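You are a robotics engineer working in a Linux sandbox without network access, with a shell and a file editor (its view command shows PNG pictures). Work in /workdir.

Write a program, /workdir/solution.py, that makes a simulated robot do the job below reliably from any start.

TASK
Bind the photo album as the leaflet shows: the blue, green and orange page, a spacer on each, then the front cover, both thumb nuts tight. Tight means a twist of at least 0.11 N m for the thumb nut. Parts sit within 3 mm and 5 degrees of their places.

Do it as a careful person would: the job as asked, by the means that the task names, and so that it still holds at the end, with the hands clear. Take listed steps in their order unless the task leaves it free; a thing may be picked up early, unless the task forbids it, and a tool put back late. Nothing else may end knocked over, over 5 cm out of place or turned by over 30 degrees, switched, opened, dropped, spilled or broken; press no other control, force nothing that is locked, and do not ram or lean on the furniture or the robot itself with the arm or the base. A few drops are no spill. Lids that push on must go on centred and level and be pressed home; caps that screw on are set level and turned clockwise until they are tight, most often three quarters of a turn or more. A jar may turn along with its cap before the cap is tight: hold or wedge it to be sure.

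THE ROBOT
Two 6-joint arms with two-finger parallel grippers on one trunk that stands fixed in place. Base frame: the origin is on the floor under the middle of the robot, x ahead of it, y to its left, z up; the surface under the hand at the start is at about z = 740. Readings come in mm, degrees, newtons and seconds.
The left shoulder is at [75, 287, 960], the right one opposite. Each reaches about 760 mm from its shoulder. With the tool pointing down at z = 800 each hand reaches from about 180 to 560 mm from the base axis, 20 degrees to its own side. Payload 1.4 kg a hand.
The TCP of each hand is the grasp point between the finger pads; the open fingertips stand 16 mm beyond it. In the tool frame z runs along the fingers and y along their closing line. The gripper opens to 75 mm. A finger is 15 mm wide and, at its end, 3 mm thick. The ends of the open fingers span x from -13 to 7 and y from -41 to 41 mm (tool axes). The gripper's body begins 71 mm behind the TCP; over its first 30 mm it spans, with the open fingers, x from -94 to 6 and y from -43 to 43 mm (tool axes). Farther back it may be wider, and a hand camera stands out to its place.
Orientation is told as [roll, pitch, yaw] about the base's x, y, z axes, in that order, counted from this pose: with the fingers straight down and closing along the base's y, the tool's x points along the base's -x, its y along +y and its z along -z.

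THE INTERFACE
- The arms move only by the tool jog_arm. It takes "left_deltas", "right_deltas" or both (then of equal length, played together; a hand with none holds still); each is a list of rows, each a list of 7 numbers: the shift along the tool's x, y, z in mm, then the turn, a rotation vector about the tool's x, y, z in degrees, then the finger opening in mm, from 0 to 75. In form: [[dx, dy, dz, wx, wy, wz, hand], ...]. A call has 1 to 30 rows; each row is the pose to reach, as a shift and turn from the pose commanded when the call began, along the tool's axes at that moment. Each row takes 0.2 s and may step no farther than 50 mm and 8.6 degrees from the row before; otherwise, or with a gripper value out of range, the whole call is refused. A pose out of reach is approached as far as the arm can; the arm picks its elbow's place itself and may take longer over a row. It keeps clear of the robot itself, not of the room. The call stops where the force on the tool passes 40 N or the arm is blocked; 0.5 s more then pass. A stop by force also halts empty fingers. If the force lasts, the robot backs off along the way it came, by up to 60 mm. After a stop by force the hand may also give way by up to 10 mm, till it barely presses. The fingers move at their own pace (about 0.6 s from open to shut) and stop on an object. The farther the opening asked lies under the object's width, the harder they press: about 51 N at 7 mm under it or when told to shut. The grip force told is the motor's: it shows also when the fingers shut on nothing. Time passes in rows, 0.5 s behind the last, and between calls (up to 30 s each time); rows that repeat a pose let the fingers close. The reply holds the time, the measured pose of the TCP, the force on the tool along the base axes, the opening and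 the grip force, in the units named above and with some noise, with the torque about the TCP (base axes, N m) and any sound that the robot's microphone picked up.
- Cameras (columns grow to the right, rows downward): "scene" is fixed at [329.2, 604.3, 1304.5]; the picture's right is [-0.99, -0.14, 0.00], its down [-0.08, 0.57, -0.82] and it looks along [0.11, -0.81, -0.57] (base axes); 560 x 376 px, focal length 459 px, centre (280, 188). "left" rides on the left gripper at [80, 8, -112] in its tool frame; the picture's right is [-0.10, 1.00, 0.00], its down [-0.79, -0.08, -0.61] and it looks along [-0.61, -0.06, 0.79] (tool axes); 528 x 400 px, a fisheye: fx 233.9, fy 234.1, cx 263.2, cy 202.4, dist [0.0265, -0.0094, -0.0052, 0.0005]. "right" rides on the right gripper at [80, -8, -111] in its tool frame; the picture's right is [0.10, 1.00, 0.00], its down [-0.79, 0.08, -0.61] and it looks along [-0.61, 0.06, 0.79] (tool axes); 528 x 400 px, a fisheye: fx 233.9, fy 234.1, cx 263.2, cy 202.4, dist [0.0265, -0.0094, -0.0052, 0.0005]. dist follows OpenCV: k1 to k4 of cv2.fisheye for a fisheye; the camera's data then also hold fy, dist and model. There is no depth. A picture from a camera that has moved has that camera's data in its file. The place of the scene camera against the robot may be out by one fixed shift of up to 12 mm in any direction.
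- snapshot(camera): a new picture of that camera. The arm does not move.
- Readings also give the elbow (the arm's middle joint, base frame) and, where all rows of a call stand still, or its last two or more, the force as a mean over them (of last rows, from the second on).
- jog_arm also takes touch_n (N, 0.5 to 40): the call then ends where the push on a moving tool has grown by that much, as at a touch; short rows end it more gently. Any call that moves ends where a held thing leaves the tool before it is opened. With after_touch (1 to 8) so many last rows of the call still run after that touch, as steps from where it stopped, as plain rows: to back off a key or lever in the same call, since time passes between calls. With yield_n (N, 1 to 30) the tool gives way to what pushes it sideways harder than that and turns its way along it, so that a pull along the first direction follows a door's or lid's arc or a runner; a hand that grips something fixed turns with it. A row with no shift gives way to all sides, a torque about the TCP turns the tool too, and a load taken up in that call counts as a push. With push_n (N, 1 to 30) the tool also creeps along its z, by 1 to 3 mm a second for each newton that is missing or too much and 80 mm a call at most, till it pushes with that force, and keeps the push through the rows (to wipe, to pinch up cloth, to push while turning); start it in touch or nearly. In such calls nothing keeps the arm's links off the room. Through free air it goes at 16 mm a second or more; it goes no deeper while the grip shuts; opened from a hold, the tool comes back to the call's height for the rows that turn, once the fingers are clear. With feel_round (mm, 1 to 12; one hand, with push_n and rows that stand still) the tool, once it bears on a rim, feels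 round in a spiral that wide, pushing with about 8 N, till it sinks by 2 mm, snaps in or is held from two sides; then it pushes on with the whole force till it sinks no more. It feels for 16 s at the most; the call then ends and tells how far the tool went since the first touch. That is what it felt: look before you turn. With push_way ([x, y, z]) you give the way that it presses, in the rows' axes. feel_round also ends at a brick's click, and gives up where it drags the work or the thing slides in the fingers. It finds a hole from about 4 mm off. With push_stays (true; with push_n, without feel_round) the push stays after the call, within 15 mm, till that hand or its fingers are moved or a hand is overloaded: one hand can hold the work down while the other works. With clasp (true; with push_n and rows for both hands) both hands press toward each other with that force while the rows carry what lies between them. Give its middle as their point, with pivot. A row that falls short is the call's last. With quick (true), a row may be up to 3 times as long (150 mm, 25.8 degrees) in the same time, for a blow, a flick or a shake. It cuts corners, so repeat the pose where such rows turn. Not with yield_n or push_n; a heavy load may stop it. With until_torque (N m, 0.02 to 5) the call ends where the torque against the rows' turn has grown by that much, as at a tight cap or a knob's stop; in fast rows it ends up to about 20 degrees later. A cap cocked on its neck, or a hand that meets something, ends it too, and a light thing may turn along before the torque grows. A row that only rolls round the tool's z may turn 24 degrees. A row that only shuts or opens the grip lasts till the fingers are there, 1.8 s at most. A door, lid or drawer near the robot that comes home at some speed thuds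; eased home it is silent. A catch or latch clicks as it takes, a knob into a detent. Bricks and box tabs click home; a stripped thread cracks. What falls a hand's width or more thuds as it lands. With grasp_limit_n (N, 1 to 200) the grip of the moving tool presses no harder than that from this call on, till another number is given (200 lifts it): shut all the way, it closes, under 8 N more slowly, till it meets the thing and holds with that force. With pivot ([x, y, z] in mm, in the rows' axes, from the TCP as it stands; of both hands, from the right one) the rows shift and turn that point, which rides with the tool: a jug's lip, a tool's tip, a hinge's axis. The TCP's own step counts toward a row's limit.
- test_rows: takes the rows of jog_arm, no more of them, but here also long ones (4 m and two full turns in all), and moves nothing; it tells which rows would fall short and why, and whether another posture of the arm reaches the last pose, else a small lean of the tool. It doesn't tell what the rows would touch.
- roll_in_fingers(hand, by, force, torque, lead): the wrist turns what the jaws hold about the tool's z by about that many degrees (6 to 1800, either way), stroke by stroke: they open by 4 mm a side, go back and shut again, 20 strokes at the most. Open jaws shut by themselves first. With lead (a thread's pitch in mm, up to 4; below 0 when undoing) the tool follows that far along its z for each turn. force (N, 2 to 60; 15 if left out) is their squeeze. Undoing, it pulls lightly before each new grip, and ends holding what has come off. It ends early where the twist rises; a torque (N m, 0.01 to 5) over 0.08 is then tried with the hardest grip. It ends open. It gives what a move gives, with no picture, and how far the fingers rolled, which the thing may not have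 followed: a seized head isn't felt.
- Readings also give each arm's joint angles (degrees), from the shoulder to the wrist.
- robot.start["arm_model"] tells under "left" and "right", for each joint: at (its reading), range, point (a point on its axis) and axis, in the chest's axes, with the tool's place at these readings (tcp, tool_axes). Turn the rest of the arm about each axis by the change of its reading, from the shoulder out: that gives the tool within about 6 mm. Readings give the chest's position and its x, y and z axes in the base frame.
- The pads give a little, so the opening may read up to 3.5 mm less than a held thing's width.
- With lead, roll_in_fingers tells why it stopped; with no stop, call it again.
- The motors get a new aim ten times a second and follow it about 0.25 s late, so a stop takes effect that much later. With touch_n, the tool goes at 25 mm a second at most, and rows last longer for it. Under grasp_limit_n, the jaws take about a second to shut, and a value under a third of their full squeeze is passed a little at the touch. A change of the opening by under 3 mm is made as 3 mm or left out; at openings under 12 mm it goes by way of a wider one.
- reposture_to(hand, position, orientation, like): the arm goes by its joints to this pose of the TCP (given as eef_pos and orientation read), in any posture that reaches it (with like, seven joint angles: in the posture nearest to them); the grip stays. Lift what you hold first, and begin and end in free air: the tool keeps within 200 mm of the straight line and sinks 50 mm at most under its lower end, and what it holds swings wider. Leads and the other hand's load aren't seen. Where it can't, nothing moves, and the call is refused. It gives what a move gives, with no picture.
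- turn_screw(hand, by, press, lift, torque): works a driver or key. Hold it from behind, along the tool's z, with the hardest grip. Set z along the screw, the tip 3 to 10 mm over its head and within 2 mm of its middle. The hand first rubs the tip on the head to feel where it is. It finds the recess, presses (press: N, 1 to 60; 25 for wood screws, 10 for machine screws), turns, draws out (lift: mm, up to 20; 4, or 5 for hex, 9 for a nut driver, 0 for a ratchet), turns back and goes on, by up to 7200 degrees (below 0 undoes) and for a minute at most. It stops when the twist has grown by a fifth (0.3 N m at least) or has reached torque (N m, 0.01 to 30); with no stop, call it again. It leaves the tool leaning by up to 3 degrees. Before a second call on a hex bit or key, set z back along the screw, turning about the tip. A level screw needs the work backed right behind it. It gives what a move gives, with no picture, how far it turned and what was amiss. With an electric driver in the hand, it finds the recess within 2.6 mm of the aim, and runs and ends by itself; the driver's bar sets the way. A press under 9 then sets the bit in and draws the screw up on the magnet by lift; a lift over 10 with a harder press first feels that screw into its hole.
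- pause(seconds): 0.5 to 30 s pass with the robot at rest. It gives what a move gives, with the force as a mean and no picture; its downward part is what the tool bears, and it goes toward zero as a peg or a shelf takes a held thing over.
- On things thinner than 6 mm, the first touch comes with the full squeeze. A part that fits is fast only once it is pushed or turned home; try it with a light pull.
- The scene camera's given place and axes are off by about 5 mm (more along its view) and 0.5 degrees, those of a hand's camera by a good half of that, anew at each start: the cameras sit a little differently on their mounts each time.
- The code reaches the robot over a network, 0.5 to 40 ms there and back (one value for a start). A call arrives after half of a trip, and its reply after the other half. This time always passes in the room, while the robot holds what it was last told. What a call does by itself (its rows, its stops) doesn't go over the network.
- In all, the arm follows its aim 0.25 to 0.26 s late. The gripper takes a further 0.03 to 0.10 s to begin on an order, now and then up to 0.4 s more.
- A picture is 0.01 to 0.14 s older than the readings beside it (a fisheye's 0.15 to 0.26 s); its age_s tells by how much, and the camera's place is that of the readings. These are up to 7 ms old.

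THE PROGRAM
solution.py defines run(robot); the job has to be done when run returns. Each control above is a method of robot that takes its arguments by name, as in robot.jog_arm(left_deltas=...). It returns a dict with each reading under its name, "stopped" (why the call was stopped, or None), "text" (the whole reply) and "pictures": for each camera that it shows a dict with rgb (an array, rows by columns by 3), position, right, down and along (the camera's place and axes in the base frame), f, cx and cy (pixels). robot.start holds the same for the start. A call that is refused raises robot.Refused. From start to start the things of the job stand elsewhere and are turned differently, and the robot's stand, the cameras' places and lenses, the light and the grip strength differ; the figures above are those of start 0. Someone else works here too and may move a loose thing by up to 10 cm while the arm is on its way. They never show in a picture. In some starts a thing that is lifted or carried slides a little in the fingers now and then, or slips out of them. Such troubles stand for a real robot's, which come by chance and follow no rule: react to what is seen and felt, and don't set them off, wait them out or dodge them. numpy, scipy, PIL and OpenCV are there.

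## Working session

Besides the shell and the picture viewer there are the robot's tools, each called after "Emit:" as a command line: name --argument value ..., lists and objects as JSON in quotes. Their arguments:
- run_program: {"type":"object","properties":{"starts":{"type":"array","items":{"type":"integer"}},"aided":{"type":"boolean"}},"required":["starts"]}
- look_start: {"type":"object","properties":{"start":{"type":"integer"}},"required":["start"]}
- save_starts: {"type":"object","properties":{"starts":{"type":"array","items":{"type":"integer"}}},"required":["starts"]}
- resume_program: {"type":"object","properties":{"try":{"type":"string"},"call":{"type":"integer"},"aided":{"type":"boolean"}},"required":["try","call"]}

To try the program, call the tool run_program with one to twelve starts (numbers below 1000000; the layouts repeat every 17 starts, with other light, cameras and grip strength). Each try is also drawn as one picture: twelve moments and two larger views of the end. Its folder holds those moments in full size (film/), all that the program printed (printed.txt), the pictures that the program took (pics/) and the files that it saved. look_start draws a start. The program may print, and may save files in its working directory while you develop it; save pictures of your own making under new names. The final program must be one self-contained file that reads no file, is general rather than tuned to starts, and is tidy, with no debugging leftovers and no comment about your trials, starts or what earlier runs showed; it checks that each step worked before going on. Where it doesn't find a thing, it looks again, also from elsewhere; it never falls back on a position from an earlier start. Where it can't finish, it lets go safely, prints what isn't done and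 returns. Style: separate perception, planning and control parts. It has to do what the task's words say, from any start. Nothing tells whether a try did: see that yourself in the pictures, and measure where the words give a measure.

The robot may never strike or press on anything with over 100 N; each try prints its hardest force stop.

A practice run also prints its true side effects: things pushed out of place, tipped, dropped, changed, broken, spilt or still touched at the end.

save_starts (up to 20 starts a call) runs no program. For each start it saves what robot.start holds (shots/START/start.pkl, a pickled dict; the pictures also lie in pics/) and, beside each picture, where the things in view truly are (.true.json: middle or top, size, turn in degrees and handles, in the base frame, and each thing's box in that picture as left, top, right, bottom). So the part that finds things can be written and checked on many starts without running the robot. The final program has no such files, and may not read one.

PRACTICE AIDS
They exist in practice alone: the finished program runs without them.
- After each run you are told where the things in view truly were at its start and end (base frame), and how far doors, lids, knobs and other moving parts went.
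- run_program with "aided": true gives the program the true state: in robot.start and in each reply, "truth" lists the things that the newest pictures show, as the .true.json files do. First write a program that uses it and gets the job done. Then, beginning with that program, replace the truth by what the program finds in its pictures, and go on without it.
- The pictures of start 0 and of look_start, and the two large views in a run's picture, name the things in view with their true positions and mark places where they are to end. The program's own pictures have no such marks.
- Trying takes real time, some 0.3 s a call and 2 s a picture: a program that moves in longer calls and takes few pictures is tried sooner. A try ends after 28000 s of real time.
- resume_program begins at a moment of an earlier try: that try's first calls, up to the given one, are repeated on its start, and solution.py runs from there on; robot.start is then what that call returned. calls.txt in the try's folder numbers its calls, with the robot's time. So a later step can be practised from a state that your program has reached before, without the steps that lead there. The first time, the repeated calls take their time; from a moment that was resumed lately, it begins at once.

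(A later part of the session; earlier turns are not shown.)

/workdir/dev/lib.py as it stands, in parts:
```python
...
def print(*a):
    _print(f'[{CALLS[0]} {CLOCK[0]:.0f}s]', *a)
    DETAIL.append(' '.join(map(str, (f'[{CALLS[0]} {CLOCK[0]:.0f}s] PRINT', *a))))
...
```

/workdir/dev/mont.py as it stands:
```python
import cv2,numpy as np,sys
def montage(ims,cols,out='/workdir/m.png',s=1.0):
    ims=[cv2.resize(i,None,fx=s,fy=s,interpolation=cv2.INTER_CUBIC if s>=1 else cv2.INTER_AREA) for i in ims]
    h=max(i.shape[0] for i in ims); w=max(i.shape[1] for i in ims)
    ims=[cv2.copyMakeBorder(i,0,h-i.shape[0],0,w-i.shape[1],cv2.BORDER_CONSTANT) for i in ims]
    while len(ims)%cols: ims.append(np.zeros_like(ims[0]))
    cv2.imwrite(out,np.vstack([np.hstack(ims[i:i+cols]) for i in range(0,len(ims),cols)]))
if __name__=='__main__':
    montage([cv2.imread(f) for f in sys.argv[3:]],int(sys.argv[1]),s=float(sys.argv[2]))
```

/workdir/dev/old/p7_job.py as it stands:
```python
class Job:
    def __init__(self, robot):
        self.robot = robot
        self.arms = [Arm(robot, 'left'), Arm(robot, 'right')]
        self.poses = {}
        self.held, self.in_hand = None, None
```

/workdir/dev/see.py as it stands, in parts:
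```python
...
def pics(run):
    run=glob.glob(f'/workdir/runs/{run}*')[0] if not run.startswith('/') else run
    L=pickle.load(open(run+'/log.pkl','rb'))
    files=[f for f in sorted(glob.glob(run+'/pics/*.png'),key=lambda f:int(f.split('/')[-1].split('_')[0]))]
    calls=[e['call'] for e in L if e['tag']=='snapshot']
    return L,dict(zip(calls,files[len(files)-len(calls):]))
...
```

```bash
cd /workdir/dev; cat p7_job.py main.py trace.py build.py
```

```text
# ======================================================================
# Control: the job
# ======================================================================

class Job:
    ATTEMPTS = 10
    VIEW_HEIGHT = 170.0
    TWIST = 0.2  # N m; well over what counts as tight, since the reading is coarse

    def __init__(self, robot):
        self.robot = robot
        self.arms = [Arm(robot, 'left'), Arm(robot, 'right')]
        self.scene = Scene()

    # ---- the order of work

    def steps(self):
        """(what is to be done, the method that tries it once and tells whether it is done, its subject)"""
        steps = [('find the kit', self.find_kit, None)]
        steps += [(f'calibrate the {arm.side} hand', self.calibrate, arm) for arm in self.arms]
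        for name in ALBUM:
            steps.append((f'put on {name}', self.put_on, name))
            if kind_of(name) == 'nut':
                steps.append((f'tighten {name}', self.tighten, name))
        return steps + [('try nut1 once more', self.tighten, 'nut1')]

    def run(self, steps):
        while steps and self.persist(*steps[0]):
            steps.pop(0)
            checkpoint(self, len(steps))  # dev
        for arm in sorted(self.arms, key=lambda arm: arm is not self.arm):
            try:
                arm.park()
            except Trouble as trouble:
                print(f'Could not park: {trouble}')
        print('Not done: ' + ', '.join(step[0] for step in steps) if steps else 'The album is bound.')

    def persist(self, what, method, subject):
        for _ in range(self.ATTEMPTS):
            say('=====', what)  # dev
            try:
                if method(subject):
                    return True
            except Trouble as trouble:
                print(f'Trying to {what}: {trouble}')
                self.let_go()
        return False

    def let_go(self):
        """Frees the working hand and lifts it clear; a part in mid-air is put down first."""
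        arm, scene = self.arm, self.scene
        try:
            arm.set_grip(arm.grip)
            scene.follow(arm)
            if scene.held and arm.opening > 6 and not scene.on_posts(scene.held):
                arm.rise()
                self.put_down(nearest_rest(arm, scene), guided=False)
        except Trouble as trouble:
            print(f'Putting down: {trouble}')
        if scene.held:
            scene.follow(arm)
            scene.unsure.add(scene.held)
            scene.held = None
        try:
            arm.set_grip(min(75.0, max(arm.grip, arm.opening + 12)))
            arm.rise()
        except Trouble as trouble:
            print(f'Letting go: {trouble}')

    # ---- looking

    def use(self, arm):
        for other in self.arms:
            if other is not arm:
                other.park()
        self.arm = arm
        return arm

    def view(self, arms, point, height):
        arm, tool = plan_view(arms, point, height)
        self.use(arm).grip = 75.0
        arm.move(raised(arm.pose), raised(tool), tool)

    def look(self, name=None, spread=None):
        """Takes a picture, which has to bear out the part named or else the one that is held."""
        scene = self.scene
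        if scene.held and self.arm.opening < 6:
            raise Trouble(f'{scene.held} has left the fingers')
        spreads = {} if name is None else {name: spread}
        needed = [name or scene.held] if name or scene.held else []
        for missing in scene.update(self.arm.picture(), self.arm, spreads, needed).intersection(needed):
            scene.unsure.add(missing)
            raise Trouble(f'{missing} is not where it should be')

    def find_kit(self, _):
        """Places the board by the pictures of the start, or else by new ones."""
        boards = {}
        for arm in self.arms:
            picture = Picture(self.robot.start['pictures'][arm.side])
            arm.gripper.mask(picture, arm.opening, margin=8)
            board = find_board(picture, picture.told_pose, self.scene.layout())
            if board is not None:
                boards[arm] = board
        if not boards:
            return self.find_board()
        mean = np.mean([(*board[:2, 3], MAT_Z, yaw_of(board)) for board in boards.values()], axis=0)
        self.scene.place_board(flat_pose(*mean))
        for arm, board in boards.items():
            arm.bias.learn(arm.joints, flat_pose(*mean) @ inverse(board) @ arm.camera, arm.gripper.mount)
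        return True

    def find_board(self):
        for point in ((430, 0), (400, -160), (400, 160), (520, 0)):
            self.view(self.arms, point, 220.0)
            board = find_board(self.arm.picture(), self.arm.camera, self.scene.layout())
            if board is not None:
                self.scene.place_board(board)
                self.scene.unsure = set(self.scene.poses) - {'board', *self.scene.stacked[1:]}
                return True
        raise Trouble('the board is not in view')

    def calibrate(self, arm):
        """Surveys the kit with a hand's camera, and measures how that camera sits by the fingers in its pictures."""
        scene = self.scene
        self.make_sure('board')
        self.view([arm], scene.poses['back'][:3, 3] + (50, 0, 0), self.VIEW_HEIGHT)
        spreads = {name: NUT_LYING if kind_of(name) == 'nut' else LYING for name in scene.unsure}
        scene.unsure &= scene.update(arm.picture(), arm, spreads, sought=True)
        self.view([arm], scene.poses['back'][:3, 3], 75.0)
        views = []
        for opening in (75.0, 40.0, 20.0):
            arm.set_grip(opening)
            views.append((arm.picture(), arm.opening))
        share = arm.gripper.calibrate(views)
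        say('calibration', share, difference(arm.gripper.mount, arm.gripper.told_mount))  # dev
        if share < 0.4:
            arm.gripper.mount = arm.gripper.told_mount
            raise Trouble('the fingers do not show clearly')
        self.look()
        return True

    def make_sure(self, name):
        """Seeks a thing from several sides, unless its place is known."""
        scene = self.scene
        if name not in scene.unsure:
            return
        if name == 'board':
            self.find_board()
            return
        likely = [scene.poses[name]] + ([scene.goal(name)] if name in ALBUM else [])
        for point in search_points(scene, name):
            try:
                self.view(self.arms, point, self.VIEW_HEIGHT - 30)
            except Trouble as trouble:
                print(f'Looking for {name}: {trouble}')
                continue
            picture = self.arm.picture()
            scene.update(picture, self.arm, {})
            pose = search(picture, self.arm.camera, scene.without(name), name, likely)
            if pose is not None:
                say('found', name, pose[:3, 3], yaw_of(pose), tilt_of(pose), 'moved', difference(pose, scene.poses[name]))  # dev
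                scene.poses[name] = pose
                scene.unsure.remove(name)
                return
        raise Trouble(f'{name} is nowhere in view')

    # ---- moving the parts

    def put_on(self, name):
        scene = self.scene
        for thing in ('board', 'back', name):
            self.make_sure(thing)
        if not scene.in_place(name):
            carry, direct = plan_carry(self.arms, scene, name)
            say('carry', carry.arm.side, carry.cost, 'direct' if direct else 'relay', carry.end[:3, 3], yaw_of(carry.end), 'lean', tilt_of(carry.grasp), 'heading', heading_of(scene.poses[name] @ carry.grasp), heading_of(carry.end @ carry.grasp))  # dev
            self.use(carry.arm)
            self.take(name, carry.grasp)
            if not direct:
                self.put_down(carry.end)
                return False
            self.thread(inverse(scene.goal(name)) @ carry.end)
        if scene.in_place(name):
            scene.stacked.append(name)
        return scene.in_place(name)

    def take(self, name, grasp):
        arm, scene, kind = self.arm, self.scene, kind_of(name)
        width, spread = HANDLES[kind].width, NUT_LYING if kind == 'nut' else LYING
        tool = scene.poses[name] @ grasp
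        cramped = Relief(scene.without(name)).hinders(tool, width + FINGER_ROOM) and not scene.on_posts(name)
        arm.grip = width + (8.0 if cramped else FINGER_ROOM)
        via = [raised(arm.pose), raised(tool)]
        for above, tolerance in ((25.0, 4.5), (0.0, 1.5)):
            for _ in range(4):
                arm.settle(shifted(scene.poses[name] @ grasp, z=above), via)
                self.look(name, spread)
                via, miss = (), difference(arm.pose, shifted(scene.poses[name] @ grasp, z=above))
                say('grasp miss', miss)  # dev
                if np.abs(miss[:3]).max() < tolerance:
                    break
            else:
                raise Trouble(f'the fingers do not get round {name}')
        arm.set_grip(0.0)
        say('closed', arm.opening)  # dev
        if not width - 5 < arm.opening < width + 1.5:
            scene.unsure.add(name)
            raise Trouble(f'the grip on {name} is {arm.opening:.0f} mm wide')
        self.look(name, spread)
        scene.held, scene.in_hand = name, inverse(arm.pose) @ scene.poses[name]

    def holding(self, pose):
        """The tool's pose that brings the held part to a pose."""
        return pose @ inverse(self.scene.in_hand)

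    def bring_over(self, pose):
        """Carries the held part, level and high over all else, and comes down to a pose in free air."""
        arm, tool = self.arm, self.holding(pose)
        arm.rise()
        arm.settle(tool, via=[raised(arm.pose), raised(tool)])

    def release(self, spread):
        """Opens the fingers, lifts the hand, and looks how the part lies."""
        arm, scene, name = self.arm, self.scene, self.scene.held
        scene.follow(arm)
        arm.set_grip(HANDLES[kind_of(name)].width + 14)
        scene.held = None
        arm.rise()
        self.look(name, spread)

    def put_down(self, place, guided=True):
        name = self.scene.held
        self.bring_over(shifted(place, z=8))
        if guided:
            self.look()
        self.arm.sink(self.holding(shifted(place, z=-1)))
        self.scene.follow(self.arm)
        self.arm.set_grip(HANDLES[kind_of(name)].width + 14)
        self.scene.held, self.scene.poses[name] = None, place
        self.arm.rise()
        self.look(name, NUT_LYING if kind_of(name) == 'nut' else LYING)

    def thread(self, way_round):
        """Puts the held part on the posts, slides it home and lets go; a nut gets its first quarter turn."""
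        arm, scene, name = self.arm, self.scene, self.scene.held

        def target(height):
            return shifted(scene.goal(name) @ way_round, z=height)

        if not scene.on_posts(name):
            self.start_on_posts(target, POST_TOP - ALBUM[name][2])
        if kind_of(name) == 'nut':
            arm.move(*[self.holding(target(3.0) @ flat_pose(0, 0, 0, -turned)) for turned in range(15, 91, 15)])
            scene.follow(arm)
            arm.set_grip(HANDLES['nut'].width + 14)
            scene.held, scene.poses[name] = None, target(4.0)
            arm.rise()
            self.look(name, NUT_ON_POST)
        else:
            self.slide_down(target)
            self.release(GRIPPED)
        say('placed', hole_misses(kind_of(name), scene.poses[name], scene.goal(name)).ravel())  # dev

    def start_on_posts(self, target, tips):
        """Sets the held part's holes over the posts' tips by sight, and lowers it on to them."""
        arm, scene, name = self.arm, self.scene, self.scene.held
        as_taken = scene.in_hand
        self.bring_over(target(tips + 9))
        self.look()
        for _ in range(4):
            for _ in range(5):
                arm.settle(self.holding(target(tips + 2.5)))
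                self.look()
                misses = hole_misses(kind_of(name), scene.poses[name], target(tips))
                say('holes', misses.ravel(), 'slid', difference(scene.in_hand, as_taken))  # dev
                if np.linalg.norm(misses[:, :2], axis=1).max() < 0.7:
                    break
            if kind_of(name) == 'nut' and np.linalg.norm((scene.in_hand - as_taken)[:3, 3]) > 1.5:
                raise Trouble(f'{name} has slid in the fingers')
            arm.sink(self.holding(target(tips - 5)), pace=1.0)
            self.look()
            say('in', hole_misses(kind_of(name), scene.poses[name], target(tips)).ravel())  # dev
            if not scene.on_posts(name):
                self.wiggle(target(tips - 4), 2.5)
                self.look()
                say('in after wiggle', hole_misses(kind_of(name), scene.poses[name], target(tips)).ravel())  # dev
            if scene.on_posts(name):
                return
        raise Trouble(f'{name} does not go on')

    def slide_down(self, target):
        """Lowers the held part along the posts in short steps, and works it loose where it catches."""
        arm, scene, name = self.arm, self.scene, self.scene.held
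        catches = 0
        while scene.height(name) > 1.2:
            wanted = max(-1.5, scene.height(name) - 12)
            arm.sink(self.holding(target(wanted)))
            scene.follow(arm)
            if wanted < 0 or scene.height(name) > wanted + 3.5:
                self.look()
            say('down', wanted, hole_misses(kind_of(name), scene.poses[name], target(0)).ravel(), arm.force)  # dev
            if scene.height(name) > max(1.2, wanted + 3.5):
                catches += 1
                if catches > 5:
                    raise Trouble(f'{name} sticks on the posts')
                self.wiggle(target(max(-2.0, scene.height(name) - 4)), 2.5 + 0.5 * catches)
                self.look()
                say('CAUGHT', catches, hole_misses(kind_of(name), scene.poses[name], target(0)).ravel())  # dev

    def wiggle(self, pose, reach):
        """Moves the held part to and fro about a pose that lies a little deeper than it has got."""
        phases = np.linspace(0, 4 * np.pi, 25)
        steps = [(reach * np.sin(a), reach * np.sin(1.5 * a), 0, 0, 0, 0.4 * reach * np.sin(2.5 * a)) for a in phases]
        self.arm.send(self.arm.aims_for([self.holding(nudged(pose, np.array(step))) for step in steps]))

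    # ---- tightening

    def tighten(self, name):
        scene = self.scene
        for thing in ('board', 'back', name):
            self.make_sure(thing)
        if not scene.on_posts(name):
            self.put_on(name)
            return False
        turning = plan_turning(self.arms, scene.goal(name))
        say('turning', turning.arm.side, turning.lean, turning.first, turning.last)  # dev
        arm = self.use(turning.arm)
        arm.grip = HANDLES['nut'].width + 12
        arm.move(raised(arm.pose), raised(turning.tool(turning.first)))
        self.look(name, NUT_ON_POST)
        arm.settle(turning.tool(turning.first))
        self.look()
        tight = self.screw(turning)
        arm.set_grip(HANDLES['nut'].width + 12)
        arm.rise()
        self.look(name, NUT_ON_POST)
        say('nut', tight, hole_misses('nut', scene.poses[name], scene.goal(name)).ravel())  # dev
        return tight and scene.height(name) < 2.0

    def screw(self, turning):
        """Runs a nut down with quick strokes, and pulls it up slowly once it resists; tells if it got tight."""
        arm, width = self.arm, HANDLES['nut'].width
        resists = True
        for _ in range(40):
            if not resists:
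                stroke = turning.arc(turning.first, turning.last, 18)
                resists = arm.swing(stroke, 0.0, expected='torque', until_torque=0.12)
                say('stroke', resists, heading_of(arm.pose), arm.opening, arm.twist, truth_of('nut'))  # dev
            elif self.pull_up(turning):
                return True
            else:
                resists = False
            if not width - 5 < arm.opening < width + 1.5:
                raise Trouble('the fingers have lost the nut')
            arm.swing(turning.arc(heading_of(arm.pose), turning.first, 22), width + 10)
        return False

    def pull_up(self, turning):
        """Turns a nut in small steps till the twist, less that of the empty hand, is enough or shows it loose."""
        arm, idle, twists = self.arm, [], []
        for heading in (turning.first - 6, turning.first - 12):
            arm.move(turning.tool(heading))
            idle.append(arm.twist)
        arm.set_grip(0.0)
        for heading in np.arange(turning.first - 20, turning.last, -8):
            arm.move(turning.tool(heading))
            twists.append(arm.twist - np.mean(idle))
            if len(twists) > 1 and min(twists[-2:]) > self.TWIST - 0.04 and np.mean(twists[-2:]) > self.TWIST:
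                say('tight', np.array(idle), np.array(twists))  # dev
                return True
            if len(twists) > 4 and np.mean(twists[-3:]) < 0.06:
                break
        say('loose', np.array(idle), np.array(twists))  # dev
        return False


def run(robot):
    job = Job(robot)
    job.run(job.steps())
_run = run
def run(robot):
    try:
        _run(robot)
    except Exception:
        say(traceback.format_exc()); raise
    finally:
        dump()
import pickle, time, traceback
LOG = []
CALLS = [0]
CLOCK = [0.0]
TRUTH = [[]]
def trace(tag, arm, reply, **more):
    if tag in ('jog', 'snapshot'):
        CALLS[0] += 1
    entry = dict(tag=tag, call=CALLS[0], **more)
    if arm is not None:
        entry.update(side=arm.side, joints=arm.joints, aim=arm.aim, pose=arm.pose, opening=arm.opening, mount=arm.gripper.mount)
    if reply is not None:
        entry['reply'] = {k: v for k, v in reply.items() if k not in ('pictures',)}
        CLOCK[0] = reply.get('t', 0); TRUTH[0] = reply.get('truth', [])
        if reply.get('stopped'): say('STOP', reply['stopped'], arm.pose[:3, 3])
        for line in reply.get('text', '').split('\n'):
            if 'sound' in line.lower() or 'heard' in line.lower(): say('SOUND', line)
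    LOG.append(entry)
def truth_of(word):
    return [(t['centre'], t['yaw'], t['tilt']) for t in TRUTH[0] if word in t['name'] and t['centre'][2] > 770]
_print = print
DETAIL = []
def print(*a):
    _print(f'[{CALLS[0]} {CLOCK[0]:.0f}s]', *a)
    DETAIL.append(' '.join(map(str, (f'[{CALLS[0]} {CLOCK[0]:.0f}s] PRINT', *a))))
def say(*a):
    with np.printoptions(precision=2, suppress=True, linewidth=300):
        DETAIL.append(' '.join(map(str, [f'[{CALLS[0]} {CLOCK[0]:.0f}s]', *[round(float(x), 2) if isinstance(x, (float, np.floating)) else x for x in a]])))
    with open('detail.txt', 'a') as f:
        f.write('\n'.join(DETAIL) + '\n'); DETAIL.clear()
def report_look(scene, arm, fit, spreads, needed, unseen, count, support):
    shown = [n for n in spreads if n in needed or len(spreads) > 6]
    stats = {n: np.r_[fit.support(n), fit.resemblance(n)] for n in spreads}
    words = ['  look', arm.side[0], 'cam', difference(fit.camera, fit.start['camera']).round(1), 'room', count, support]
    for n in shown: words += ['|', n, difference(fit.poses[n], fit.start[n]).round(1), stats[n], 'UNSEEN' if n in unseen else '']
    say(*words)
    trace('look', arm, None, poses=dict(fit.poses), before=dict(fit.start), camera=fit.camera, held=scene.held, stats=stats, needed=needed, room=(count, support))
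def dump():
    say('end')
    pickle.dump(LOG, open('log.pkl', 'wb'))
def checkpoint(job, left):
    state = dict(calls=CALLS[0], left=left, scene=vars(job.scene), active=job.arms.index(job.arm),
                 arms=[{**{k: v for k, v in vars(a).items() if k != 'robot'}, 'chain': vars(a.chain), 'bias': {k: v for k, v in vars(a.bias).items() if k != 'chain'}, 'gripper': vars(a.gripper)} for a in job.arms])
    pickle.dump(state, open(f'state{CALLS[0]}.pkl', 'wb'))
    say('checkpoint')
def restore(robot, path):
    state = pickle.load(open(path, 'rb'))
    job = Job.__new__(Job); job.robot = robot; job.scene = Scene(); vars(job.scene).update(state['scene']); job.arms = []
    for s in state['arms']:
        a = Arm.__new__(Arm); a.robot = robot
        a.chain = Chain.__new__(Chain); vars(a.chain).update(s.pop('chain'))
        a.bias = Bias(a.chain); vars(a.bias).update(s.pop('bias'))
        a.gripper = Gripper(None); vars(a.gripper).update(s.pop('gripper'))
        vars(a).update(s); job.arms.append(a)
    job.arm = job.arms[state['active']]
    CALLS[0] = state['calls']
    return job, job.steps()[-state['left']:]
import glob,sys,re
# build.py [main file]  -> dev build ; build.py final -> tidy build
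src=''.join(open(f).read() for f in sorted(glob.glob('/workdir/dev/p[0-9]_*.py')))
if sys.argv[1]=='final':
    src=''.join(l for l in src.splitlines(True) if not l.rstrip().endswith('# dev'))
else:
    src+='\n\n'+open('/workdir/dev/trace.py').read()+'\n\n'+open('/workdir/dev/'+sys.argv[1]).read()
compile(src,'s','exec')
open('/workdir/solution.py','w').write(src)
```

```bash
cd /workdir/dev; cat load.py see.py ana.py t21.py; ls /workdir /workdir/*/ | head -120
```

```text
import glob,sys,types
sys.path.insert(0,'/workdir/dev')
src=''.join(open(f).read() for f in sorted(glob.glob('/workdir/dev/p[0-9]_*.py')))
open('/workdir/dev/lib.py','w').write(src+'\n\n'+open('/workdir/dev/trace.py').read())
from lib import *
from mont import montage
import pickle,time
np.set_printoptions(precision=2,suppress=True,linewidth=170)
def overlay(fit,s=2):
    im=cv2.resize(fit.picture.rgb[...,::-1].astype(np.uint8),None,fx=s,fy=s,interpolation=cv2.INTER_CUBIC)
    h=cv2.resize(fit.picture.hidden,None,fx=s,fy=s,interpolation=cv2.INTER_NEAREST)
    cs,_=cv2.findContours(h,cv2.RETR_LIST,cv2.CHAIN_APPROX_NONE); cv2.drawContours(im,cs,-1,(255,255,0),1)
    for u,m in zip(fit.edges.pixels,fit.miss):
        c=(0,255,0) if abs(m)<0.5 else (0,255,255) if abs(m)<1 else (0,0,255)
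        cv2.circle(im,tuple(np.round(((u+.5)*s-.5)*16).astype(int)),16,c,-1,cv2.LINE_AA,4)
    return im
def crude_mask(pic,op=75):
    d=(75-op)*0.78
    cv2.fillPoly(pic.hidden,[np.array([(90+d,275),(192+d,160),(214+d,160),(214+d,270),(312-d,275),(312-d,160),(336-d,160),(430-d,275),(440,400),(90,400)]).astype(np.int32)],1)
def ortho(pic,cam,pose,x0,x1,y0,y1,z,res):
    X,Y=np.meshgrid(np.arange(x1,x0,-res),np.arange(y1,y0,-res),indexing='ij')
    u=pic.project(apply(inverse(cam)@pose,np.stack([X,Y,X*0+z],-1))).astype(np.float32)
    return cv2.remap(pic.rgb[...,::-1].astype(np.uint8),u[...,0],u[...,1],cv2.INTER_CUBIC)
def ticks(im,x0,x1,y0,y1,res,every=10):
    im=im.copy()
    for x in np.arange(np.ceil(x0/every)*every,x1,every):
        for y in np.arange(np.ceil(y0/every)*every,y1,every):
            cv2.drawMarker(im,(round((y1-y)/res),round((x1-x)/res)),(255,0,255) if x==0 or y==0 else (255,255,0),cv2.MARKER_CROSS,4)
    return im
# see.py RUN cols scale call call ...   (pictures by my call numbers)
import sys,glob,pickle,json,cv2,numpy as np
sys.path.insert(0,'/workdir/dev')
from mont import montage
def pics(run):
    run=glob.glob(f'/workdir/runs/{run}*')[0] if not run.startswith('/') else run
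    L=pickle.load(open(run+'/log.pkl','rb'))
    files=[f for f in sorted(glob.glob(run+'/pics/*.png'),key=lambda f:int(f.split('/')[-1].split('_')[0]))]
    calls=[e['call'] for e in L if e['tag']=='snapshot']
    return L,dict(zip(calls,files[len(files)-len(calls):]))
def data(f):
    d=json.load(open(f[:-4]+'.json')); d['rgb']=cv2.imread(f)[...,::-1]; return d
if __name__=='__main__':
    L,P=pics(sys.argv[1]); ims=[]
    for c in sys.argv[4:]:
        im=cv2.imread(P[int(c)])[20:330,50:480].copy(); cv2.putText(im,c,(5,15),0,0.5,(0,255,255),1); ims.append(im)
    montage(ims,int(sys.argv[2]),s=float(sys.argv[3]))
from load import *
from see import pics,data
def truth_at(L,i):
    for e in L[i::-1]:
        if 'reply' in e and 'truth' in e['reply']: return e['reply']['truth']
def true_pose(t):
    h=t['size'][2]
    return flat_pose(t['centre'][0],t['centre'][1],t['foot_top_z'][0],t['yaw']+90)
WORD={'blue':'page','green':'page','orange':'page','front':'front','spacer':'spacer','nut':'nut','back':'back','board':'board'}
def errors(L,i,name):
    e=L[i]; T=truth_at(L,i); b=[t for t in T if 'board' in t['name']]
    if not b: return None
    B=true_pose(b[0]); B[2,3]=749
    est=B@inverse(e['poses']['board'])@e['poses'][name]
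    c=[true_pose(t) for t in T if WORD[kind_of(name)] in t['name']]
    if not c: return None
    c=min(c,key=lambda p:np.linalg.norm((p-est)[:3,3]))
    return difference(est,c)
def refit(L,P,call,levels=Fit.FINE,which=-1):
    e=[e for e in L if e['tag']=='look' and e['call']==call][which]
    pic=Picture(data(P[call])); Gripper(e['mount']).mask(pic,e['opening'])
    spread={'camera':CAMERA_NEAR}
    if e['held']: spread[e['held']]=NUT_GRIPPED if 'nut' in e['held'] else GRIPPED
    return e,pic,Fit(pic,e['camera'],e['poses'],spread,levels,held=e['held'])
def show(run,calls,cols=2,s=2,crop=None):
    L,P=pics(run); ims=[]
    for c in calls:
        e,pic,f=refit(L,P,c); im=overlay(f,s)
        if crop: im=im[crop[1]*s:crop[3]*s,crop[0]*s:crop[2]*s].copy()
        cv2.putText(im,str(c),(5,15),0,0.5,(0,255,255),1); ims.append(im)
    montage(ims,cols)
from ana import *
for run in sys.argv[1:]:
    L=pickle.load(open(glob.glob(f'/workdir/runs/{run}*')[0]+'/log.pkl','rb')); rows={}
    for i,e in enumerate(L):
        if e['tag']=='look' and e['held'] and e['poses'][e['held']][2,3]>795:
            d=errors(L,i,e['held']); b=errors(L,i,'back')
            if d is not None and b is not None and np.abs(d[:3]).max()<8: rows.setdefault((e['held'],e['side'][0],round(tilt_of(e['pose'])/7)*7),[]).append(np.r_[d[:3],b[:2],e['room'][1],e['stats'][e['held']][1]])
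    for k,v in rows.items(): print(run,k,len(v),np.mean(v,0),np.std(v,0)[:3])
/workdir:
dev
m.png
pics
runs
shots
show_truth.py
solution.py
start0

/workdir/dev/:
D.pkl
G.pkl
ana.py
ba.py
build.py
explore1.py
explore2.py
explore3.py
fing.py
fing2.py
fr.pkl
geo0.py
lib.py
load.py
main.py
mont.py
old
p1_geom.py
p2_model.py
p3_vision.py
p3_world.py
p4_kin.py
p5_plan.py
p6_arm.py
p7_job.py
see.py
t1.py
t10.py
t11.py
t12.py
t13.py
t14.py
t15.py
t16.py
t2.py
t20.py
t21.py
t22.py
t23.py
t24.py
t25.py
t3.py
t4.py
t5.py
t6.py
t7.py
t8.py
t9.py
trace.py
x1.py
x2.py
x3.py
x4.py
x5.py
x6.py
x7.py
xlib.py
xlib2.py

/workdir/pics/:

/workdir/runs/:
002_start1
003_start0
004_start19
004_start2
004_start36
004_start53
005_start1
006_start1
007_start2
008_start2
009_start2
010_start2
011_start2
012_start2
013_start2
014_start102
014_start105
014_start109
014_start110

/workdir/shots/:
0
1
10
11
12
13
14
15
16
2
3
4
5
6
7
8
9

/workdir/start0/:
pics
```

```bash
cd /workdir/dev; python see.py 014_start102 2 1.6 $(python - <<'E'
from see import *
L,P=pics('014_start102')
import sys
print(' '.join(str(c) for c in list(P)[:0]))
E
) 2>/dev/null; cat ../runs/014_start102/detail.txt | cut -c1-230 | sed -n 1,140p
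```

```text
[0 0s] ===== find the kit
[0 0s] checkpoint
[0 0s] ===== calibrate the left hand
[3 8s]   look l cam [ 1.7  0.7 -2.4  0.5  0.1 -0. ] room 1654 0.66 | front [-0.1  0.9 -0.   0.  -0.  -0.3] [33.    0.35  0.89  0.88] UNSEEN | spacer2 [-1.  -0.3 -0.   0.   0.1 -0.4] [106.     0.73   0.89   0.95]  | nut1 [-0.7 -0.5
[10 14s] calibration 0.72 [ 0.22 -0.03 -1.01  0.17  0.18 -0.23]
[11 14s]   look l cam [ 0.2 -0.2  0.1  0.1 -0.2 -0.4] room 1487 0.62
[11 14s] checkpoint
[11 14s] ===== calibrate the right hand
[14 23s]   look r cam [ 3.7 -4.2 -1.8 -1.5 -0.6  0.1] room 1783 0.65
[21 28s] calibration 0.74 [ 3.17 -1.92 -1.22 -0.05  0.01 -0.01]
[22 28s]   look r cam [ 3.   1.8 -1.7 -0.2 -0.   0.1] room 1468 0.62
[22 28s] checkpoint
[22 28s] ===== put on blue
[22 28s] carry right 3.31 direct [423.91 -73.41 753.  ] 0.47 lean 21.0 heading 0.43 0.47
[24 39s]   look r cam [-1.7  1.9 -0.4  0.3  0.2  0.2] room 940 0.6 | blue [ 0.7  0.5 -0.2 -0.  -0.1  0. ] [279.     0.68   0.94   0.89] 
[24 39s] grasp miss [-3.76  1.43 -4.94  0.05  0.48  0.17]
[26 44s]   look r cam [ 0.1  0.2  0.  -0.   0.  -0. ] room 962 0.6 | blue [ 0.2  0.1 -0.1 -0.  -0.   0. ] [292.     0.66   0.93   0.88] 
[26 44s] grasp miss [-1.23 -0.68  0.47  0.15 -0.06  0.05]
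[28 48s]   look r cam [ 0.3 -0.5 -0.1 -0.   0.   0. ] room 819 0.6 | blue [-0.  -0.1  0.   0.  -0.   0. ] [266.     0.7    0.94   0.9 ] 
[28 48s] grasp miss [ 1.16  0.23 -0.22 -0.08  0.18 -0.22]
[29 49s] closed 24.6
[30 49s]   look r cam [ 0.1 -0.6  0.   0.1 -0.1 -0.1] room 808 0.6 | blue [ 0.3 -0.4  0.1  0.   0.  -0.1] [262.     0.68   0.94   0.88] 
[33 58s]   look r cam [-0.2 -1.   0.7 -0.2  0.1  0.1] room 1512 0.57 | blue [-0.   0.   0.   0.1  0.   0.1] [261.     0.57   0.92   0.91] 
[35 63s]   look r cam [-0.   0.  -0.1 -0.1 -0.  -0.1] room 1518 0.56 | blue [-0.  -0.   0.1 -0.  -0.1 -0.1] [260.     0.58   0.92   0.91] 
[35 63s] holes [-0.95 -0.14  1.99 -0.95  0.03  1.82] slid [ 0.01  0.03 -0.09 -0.08 -0.04 -0.06]
[37 67s]   look r cam [ 0.2  0.1  0.   0.   0.  -0. ] room 1505 0.56 | blue [-0. -0. -0.  0.  0.  0.] [260.     0.58   0.92   0.91] 
[37 67s] holes [-0.99 -0.65  1.42 -0.99 -0.51  1.4 ] slid [ 0.02  0.02 -0.09 -0.09 -0.01 -0.05]
[39 71s]   look r cam [ 0.2 -0.2 -0.  -0.  -0.   0. ] room 1507 0.56 | blue [ 0.  0. -0.  0.  0. -0.] [260.     0.58   0.92   0.91] 
[39 71s] holes [-0.47  0.64  1.59 -0.47  0.57  1.44] slid [ 0.02  0.03 -0.07 -0.11  0.02 -0.04]
[41 75s]   look r cam [-0.3  0.2 -0.3  0.1 -0.1  0. ] room 1509 0.56 | blue [ 0.   0.   0.  -0.  -0.1 -0. ] [260.     0.58   0.92   0.91] 
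[41 75s] holes [-0.95  0.06  1.14 -0.95  0.23  1.04] slid [-0.    0.04 -0.07 -0.09 -0.03 -0.05]
[43 79s]   look r cam [ 0.1 -0.1  0.1 -0.   0.1 -0. ] room 1506 0.56 | blue [-0. -0.  0.  0. -0.  0.] [260.     0.59   0.92   0.91] 
[43 79s] holes [ 1.09 -0.37  1.86  1.09 -0.51  1.58] slid [-0.    0.02 -0.08 -0.12 -0.03 -0.04]
[45 82s]   look r cam [ 0.1 -0.5  0.2  0.  -0.  -0.1] room 1498 0.55 | blue [ 0.  0.  0.  0. -0.  0.] [260.     0.59   0.92   0.91] 
[45 82s] in [ 1.41 -0.19 -0.04  1.41 -0.25 -0.03]
[47 88s]   look r cam [ 0.2  0.3 -0.3 -0.1  0.  -0. ] room 1457 0.55 | blue [-0. -0.  0.  0. -0. -0.] [259.     0.61   0.92   0.91] 
[47 88s] in after wiggle [ 0.4   0.87 -2.72  0.4   0.82 -2.49]
[48 90s] down 33.51 [-1.71 -0.41 34.02 -1.72 -0.21 33.9 ] [-0.5 -0.8  0.5]
[49 92s] down 22.02 [-0.35 -0.12 22.87 -0.36  0.08 22.73] [-0.3 -0.7  0.3]
[50 94s] down 10.87 [-0.53 -0.41 12.77 -0.53 -0.32 12.76] [ 0.1 -0.2 -0.5]
[51 96s] down 0.77 [-1.3  -0.29  1.39 -1.3  -0.13  1.14] [ 0.1 -0.2  1. ]
[53 97s]   look r cam [0.5 0.  0.3 0.  0.1 0.1] room 1135 0.52 | blue [ 0.  -0.1 -0.1 -0.   0.1 -0.1] [246.     0.64   0.92   0.92] 
[53 97s] down -1.5 [-0.47 -0.03  0.23 -0.47  0.21 -0.06] [ 0.4 -0.2  0.5]
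[56 101s]   look r cam [-0.4 -0.2  0.   0.   0.  -0.2] room 1907 0.58 | blue [-0.2 -0.1 -0.2 -0.1 -0.1  0. ] [302.     0.64   0.91   0.87] 
[56 101s] placed [-0.86  0.14 -0.13 -0.86  0.44 -0.31]
[56 101s] checkpoint
[56 101s] ===== put on spacer1
[56 101s] carry right 0.41 direct [423.67  -9.28 756.  ] 0.43 lean 7.0 heading 0.32 0.43
[58 107s]   look r cam [ 1.6  1.6  1.   0.2 -0.3  0.1] room 1458 0.63 | spacer1 [ 0.7 -0.1 -0.2 -0.   0.1  0. ] [106.     0.76   0.94   0.92] 
[58 107s] grasp miss [ 1.42  3.58  1.48  0.42 -0.5   0.12]
[60 111s]   look r cam [ 0.4  0.  -0.2  0.1  0.2 -0.1] room 1252 0.62 | spacer1 [ 0.1 -0.  -0.1 -0.   0.  -0. ] [106.     0.78   0.94   0.94] 
[60 111s] grasp miss [ 0.35  0.65  1.49  0.22 -0.11 -0.16]
[61 112s] closed 17.2
[62 112s]   look r cam [-0.  -0.3  0.1  0.1  0.   0.1] room 1244 0.6 | spacer1 [ 0.1  0.7  0.  -0.  -0.  -0.1] [62.    0.75  0.94  0.93] 
[65 120s]   look r cam [-3.  -0.2 -1.9 -0.6 -0.1 -0. ] room 1672 0.59 | spacer1 [ 0.1  0.1 -0.3 -0.1  0.  -0. ] [62.    0.7   0.94  0.93] 
[67 125s]   look r cam [-0. -0.  0. -0.  0.  0.] room 1612 0.59 | spacer1 [ 0.1 -0.  -0.  -0.2 -0.1  0. ] [62.    0.73  0.94  0.93] 
[67 125s] holes [0.59 0.22 1.59 0.59 0.04 2.17] slid [-0.14  0.09  0.37  0.31 -0.11 -0.05]
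[69 128s]   look r cam [ 0.4  0.   0.1 -0.   0.  -0. ] room 1514 0.59 | spacer1 [ 0.   0.   0.2  0.  -0.2 -0. ] [62.    0.74  0.94  0.94] 
[69 128s] in [ 0.18 -0.1  -3.72  0.18  0.06 -3.45]
[71 130s]   look r cam [-0.2 -0.3  0.3  0.1 -0.1 -0. ] room 1456 0.59 | spacer1 [-0.  -0.  -0.2  0.1  0.2  0. ] [62.    0.61  0.94  0.93] 
[71 130s] down 29.55 [ 0.11 -0.09 36.    0.11  0.05 36.06] [ 0.2 -0.5  2.4]
[73 136s]   look r cam [ 0.   0.5 -1.   0.   0.  -0.2] room 1402 0.58 | spacer1 [ 0.   0.  -0.2  0.  -0.1  0.1] [52.    0.68  0.94  0.94] 
[73 136s] CAUGHT 1 [ 0.34  0.56 31.5   0.33  0.79 31.68]
[74 139s] down 19.68 [ 0.15  0.62 21.64  0.15  0.84 21.58] [-0.5 -0.3  0. ]
[75 141s] down 9.64 [-0.44  0.16 10.46 -0.44  0.26 10.17] [ 0.3 -0.4  0.3]
[77 142s]   look r cam [ 0.7 -0.3  0.3 -0.1  0.   0.2] room 1159 0.58 | spacer1 [ 0.1 -0.   0.1 -0.  -0.  -0. ] [52.    0.61  0.94  0.93] 
[77 142s] down -1.5 [ 0.08 -0.03  0.11  0.08  0.29 -0.08] [ 0.3 -0.3  0.4]
[80 147s]   look r cam [-0.3 -0.1 -0.3  0.   0.1 -0.2] room 1800 0.6 | spacer1 [-0.4 -0.1 -0.6 -0.1  0.2 -0.1] [92.    0.72  0.92  0.95] 
[80 147s] placed [-0.59 -0.14 -0.4  -0.6   0.03 -0.78]
[80 147s] checkpoint
[80 147s] ===== put on green
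[83 155s]   look l cam [-0.6 -0.1  1.1 -0.5 -0.1  0.1] room 1739 0.61
[83 155s]   candidate green [569.78 132.9  756.28] 0.29 1.28 [241.     0.59   0.91   0.89]
[83 155s]   candidate green [569.61 132.9  756.36] 0.26 1.4 [243.     0.59   0.91   0.89]
[83 155s]   candidate green [577.06 132.29 752.07] -2.81 0.96 [237.     0.29   0.91   0.7 ]
[83 155s]   candidate green [569.58 149.35 756.25] 1.77 2.29 [228.     0.41   0.91   0.7 ]
[83 155s]   candidate green [560.06 133.04 757.07] 0.74 0.68 [245.     0.24   0.91   0.74]
[83 155s]   candidate green [569.73 118.68 755.52] 1.7 2.82 [225.     0.37   0.9    0.64]
[83 155s] found green [569.61 132.9  756.36] 0.26 1.4 moved [-1.2  -0.09  0.36 -0.01  1.4  -0.15]
[83 155s] carry left 2.83 direct [425.28 -73.36 765.  ] 0.53 lean 21.0 heading 0.26 0.53
[85 164s]   look l cam [ 0.4 -2.9  0.9  0.1  0.2 -0.2] room 703 0.64 | green [ 0.8  0.  -0.3  0.  -0.7  0.2] [259.     0.69   0.93   0.92] 
[85 164s] grasp miss [-0.35 -4.    0.17 -0.16  0.69 -0.32]
[87 168s]   look l cam [ 0.4 -0.3 -0.2  0.   0.   0. ] room 641 0.62 | green [ 0.2  0.  -0.2  0.  -0.4  0.1] [250.     0.7    0.93   0.93] 
[87 168s] grasp miss [-0.19 -0.59  0.3  -0.13  0.28 -0.18]
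[88 170s] closed 23.0
[89 170s]   look l cam [-0.   0.   0.1  0.   0.  -0. ] room 641 0.62 | green [ 0.1 -0.2  0.1 -0.  -0.1  0.1] [248.     0.7    0.93   0.93] 
[92 179s]   look l cam [ 0.3  1.  -1.5  0.3 -0.  -0. ] room 1416 0.62 | green [-0.1  0.1  0.1  0.1 -0.1  0.8] [249.     0.61   0.89   0.88] 
[94 183s]   look l cam [-0.   0.3 -0.1 -0.  -0.1 -0.1] room 1419 0.62 | green [ 0.1  0.  -0.1  0.   0.   0.2] [241.     0.6    0.89   0.88] 
[94 183s] holes [-1.05  0.68  1.9  -1.05  0.77  1.62] slid [ 0.07  0.18 -0.01 -0.49 -0.04 -0.85]
[96 188s]   look l cam [ 0.2 -0.3 -0.2  0.1  0.   0.1] room 1402 0.62 | green [-0.  -0.   0.   0.   0.   0.1] [248.     0.61   0.89   0.88] 
[96 188s] holes [0.26 0.4  0.81 0.26 0.27 0.57] slid [ 0.09  0.17 -0.03 -0.54  0.01 -0.91]
[98 190s]   look l cam [ 0.2  0.3  0.1 -0.1  0.  -0. ] room 1380 0.61 | green [-0.1  0.   0.1 -0.  -0.   0. ] [233.     0.62   0.89   0.89] 
[98 190s] in [-0.17  0.83 -4.84 -0.17  0.77 -5.11]
[100 192s]   look l cam [-0.2 -0.1  0.3  0.  -0.   0. ] room 1369 0.61 | green [-0.1 -0.1  0.2 -0.1 -0.1 -0.1] [236.     0.62   0.89   0.89] 
[100 192s] down 19.16 [-0.02  1.06 27.69 -0.02  0.86 27.67] [ 0.5 -1.1  4.8]
[102 198s]   look l cam [-0.  -0.  -0.2  0.1  0.1 -0.3] room 1303 0.61 | green [ 0.2 -0.  -0.1  0.  -0.1 -0. ] [229.     0.64   0.9    0.9 ] 
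[102 198s] CAUGHT 1 [-0.36  1.07 22.53 -0.36  1.02 22.19]
[103 201s] down 10.53 [-0.22  0.62 10.44 -0.21  0.46 10.22] [-0.7  0.1 -0.3]
[105 203s]   look l cam [ 1.   0.4  0.2 -0.  -0.1  0.3] room 1073 0.6 | green [-0.   0.  -0.1 -0.1 -0.1  0. ] [229.     0.65   0.9    0.89] 
[105 203s] down -1.5 [-0.08  1.42 -0.19 -0.08  1.66 -0.39] [0.4 0.9 2.1]
[108 207s]   look l cam [-0.4 -0.  -0.7 -0.   0.   0.1] room 1648 0.62 | green [-0.2  0.1 -0.4  0.   0.1 -0.2] [290.     0.61   0.88   0.87] 
[108 207s] placed [-0.22  1.69 -0.46 -0.22  1.62 -0.75]
[108 207s] checkpoint
[108 207s] ===== put on spacer2
[108 207s] carry right 0.44 direct [424.86  -9.39 768.  ] 0.48 lean 7.0 heading 0.06 0.48
[111 218s]   look r cam [ 2.2  0.9  1.7  0.8 -0.3  0.2] room 1221 0.61 | spacer2 [ 0.8 -0.  -0.2 -0.   0.   0.3] [106.     0.76   0.93   0.92] 
[111 218s] grasp miss [ 1.3   2.34  2.77  0.71 -0.21 -0.01]
[113 222s]   look r cam [ 0.3  0.3  0.2 -0.   0.1 -0. ] room 1036 0.6 | spacer2 [ 0.1  0.1 -0.1 -0.  -0.  -0. ] [106.     0.71   0.94   0.91] 
[113 222s] grasp miss [-0.65  0.14 -0.3   0.29  0.23 -0.24]
[114 223s] closed 17.2
[115 223s]   look r cam [ 0.2 -0.4  0.1  0.   0.1 -0.1] room 1025 0.59 | spacer2 [ 0.2 -0.3 -0.1 -0.   0.  -0.1] [61.    0.72  0.94  0.92] 
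[118 232s]   look r cam [-1.9 -1.1 -1.6 -0.7  0.  -0. ] room 1357 0.59 | spacer2 [ 0.2 -0.  -0.2 -0.2 -0.2 -0. ] [61.    0.7   0.94  0.85] 
[120 237s]   look r cam [-1.   1.2 -0.3 -0.1 -0.1  0. ] room 1320 0.59 | spacer2 [-0.  0. -0. -0.  0.  0.] [61.    0.75  0.94  0.86] 
[120 237s] holes [-0.65  0.66  1.59 -0.65  0.52  1.82] slid [-0.14 -0.    0.21  0.17 -0.12 -0.02]
[122 241s]   look r cam [ 0.6 -1.4  0.5  0.2 -0.   0. ] room 1325 0.6 | spacer2 [ 0. -0.  0.  0. -0.  0.] [61.    0.75  0.94  0.87] 
[122 241s] holes [ 1.69 -0.55  2.66  1.68 -0.27  2.58] slid [-0.16 -0.01  0.19  0.15 -0.13 -0.02]
[124 245s]   look r cam [-0.1  0.6 -0.4 -0.1  0.2  0. ] room 1334 0.59 | spacer2 [ 0. -0. -0. -0. -0. -0.] [61.    0.75  0.94  0.86] 
[124 245s] holes [-1.26  1.37  3.41 -1.26  1.02  3.56] slid [-0.18 -0.03  0.21  0.2  -0.17 -0.02]
[126 250s]   look r cam [-0.4 -0.  -0.  -0.  -0.   0.1] room 1322 0.6 | spacer2 [ 0.  0. -0. -0. -0.  0.] [61.    0.75  0.94  0.86] 
[126 250s] holes [0.56 0.62 2.91 0.56 0.62 3.23] slid [-0.21  0.02  0.24  0.22 -0.19 -0.05]
[128 254s]   look r cam [ 0.  -0.  -0.   0.   0.  -0.1] room 1323 0.59 | spacer2 [-0. -0.  0. -0.  0. -0.] [61.    0.76  0.94  0.86] 
[128 254s] holes [-0.89 -0.27  2.15 -0.88 -0.41  2.17] slid [-0.18 -0.01  0.22  0.23 -0.14 -0.02]
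[130 257s]   look r cam [ 0.2 -0.1  0.2 -0.   0.   0.1] room 1274 0.6 | spacer2 [ 0.   0.  -0.1  0.  -0.   0. ] [61.    0.75  0.94  0.87] 
[130 257s] in [-0.12  0.19 -4.9  -0.12  0.08 -4.78]
[132 259s]   look r cam [-0.1  0.1  0.5 -0.  -0.  -0. ] room 1244 0.59 | spacer2 [-0.1  0.  -0.1 -0.   0.1  0.1] [61.    0.59  0.94  0.85] 
[132 259s] down 16.22 [ 0.22  0.36 24.    0.22  0.42 23.98] [0.4 0.7 3.7]
[134 265s]   look r cam [ 0.2 -0.1 -0.7  0.1  0.1 -0.1] room 1225 0.58 | spacer2 [ 0.   0.   0.1  0.1 -0.2  0. ] [49.    0.69  0.94  0.88] 
[134 265s] CAUGHT 1 [ 0.11  0.96 22.02  0.11  1.   21.92]
[135 268s] down 10.02 [-1.11  0.78 10.48 -1.11  0.79  9.91] [-0.3  0.2  0.2]
[137 270s]   look r cam [ 0.5 -0.8 -0.2 -0.1  0.   0.1] room 1107 0.58 | spacer2 [ 0.1  0.  -0.1 -0.1  0.  -0. ] [51.    0.58  0.95  0.86] 
[137 270s] down -1.5 [-0.12  0.31 -0.12 -0.12  0.39 -0.61] [-0.3 -0.4  0.2]
[140 274s]   look r cam [-0.6  0.9  0.3 -0.  -0.  -0.1] room 1569 0.61 | spacer2 [-0.2 -0.1 -0.3 -0.1 -0.6 -0.1] [94.    0.73  0.92  0.9 ] 
[140 274s] placed [-0.65  0.12 -0.81 -0.65  0.03 -0.62]
[140 274s] checkpoint
[140 274s] ===== put on orange
[140 274s] carry left 2.68 direct [426.13 -73.26 777.  ] 0.57 lean 14.0 heading -29.72 -29.43
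[143 285s]   look l cam [-0.8 -0.8  1.3 -0.4 -0.2 -0.1] room 1179 0.62 | orange [ 0.4  0.2 -0.3  0.2  0.   0.2] [284.     0.65   0.98   0.91] 
[143 285s] grasp miss [-1.05 -0.93  2.74 -0.69 -0.52  0.02]
[145 289s]   look l cam [ 0.5 -0.  -0.3 -0.  -0.1  0. ] room 1069 0.63 | orange [ 0.1 -0.  -0.   0.1 -0.1  0. ] [248.     0.63   0.98   0.91] 
[145 289s] grasp miss [ 0.21 -0.73  0.17  0.04 -0.06 -0.05]
```

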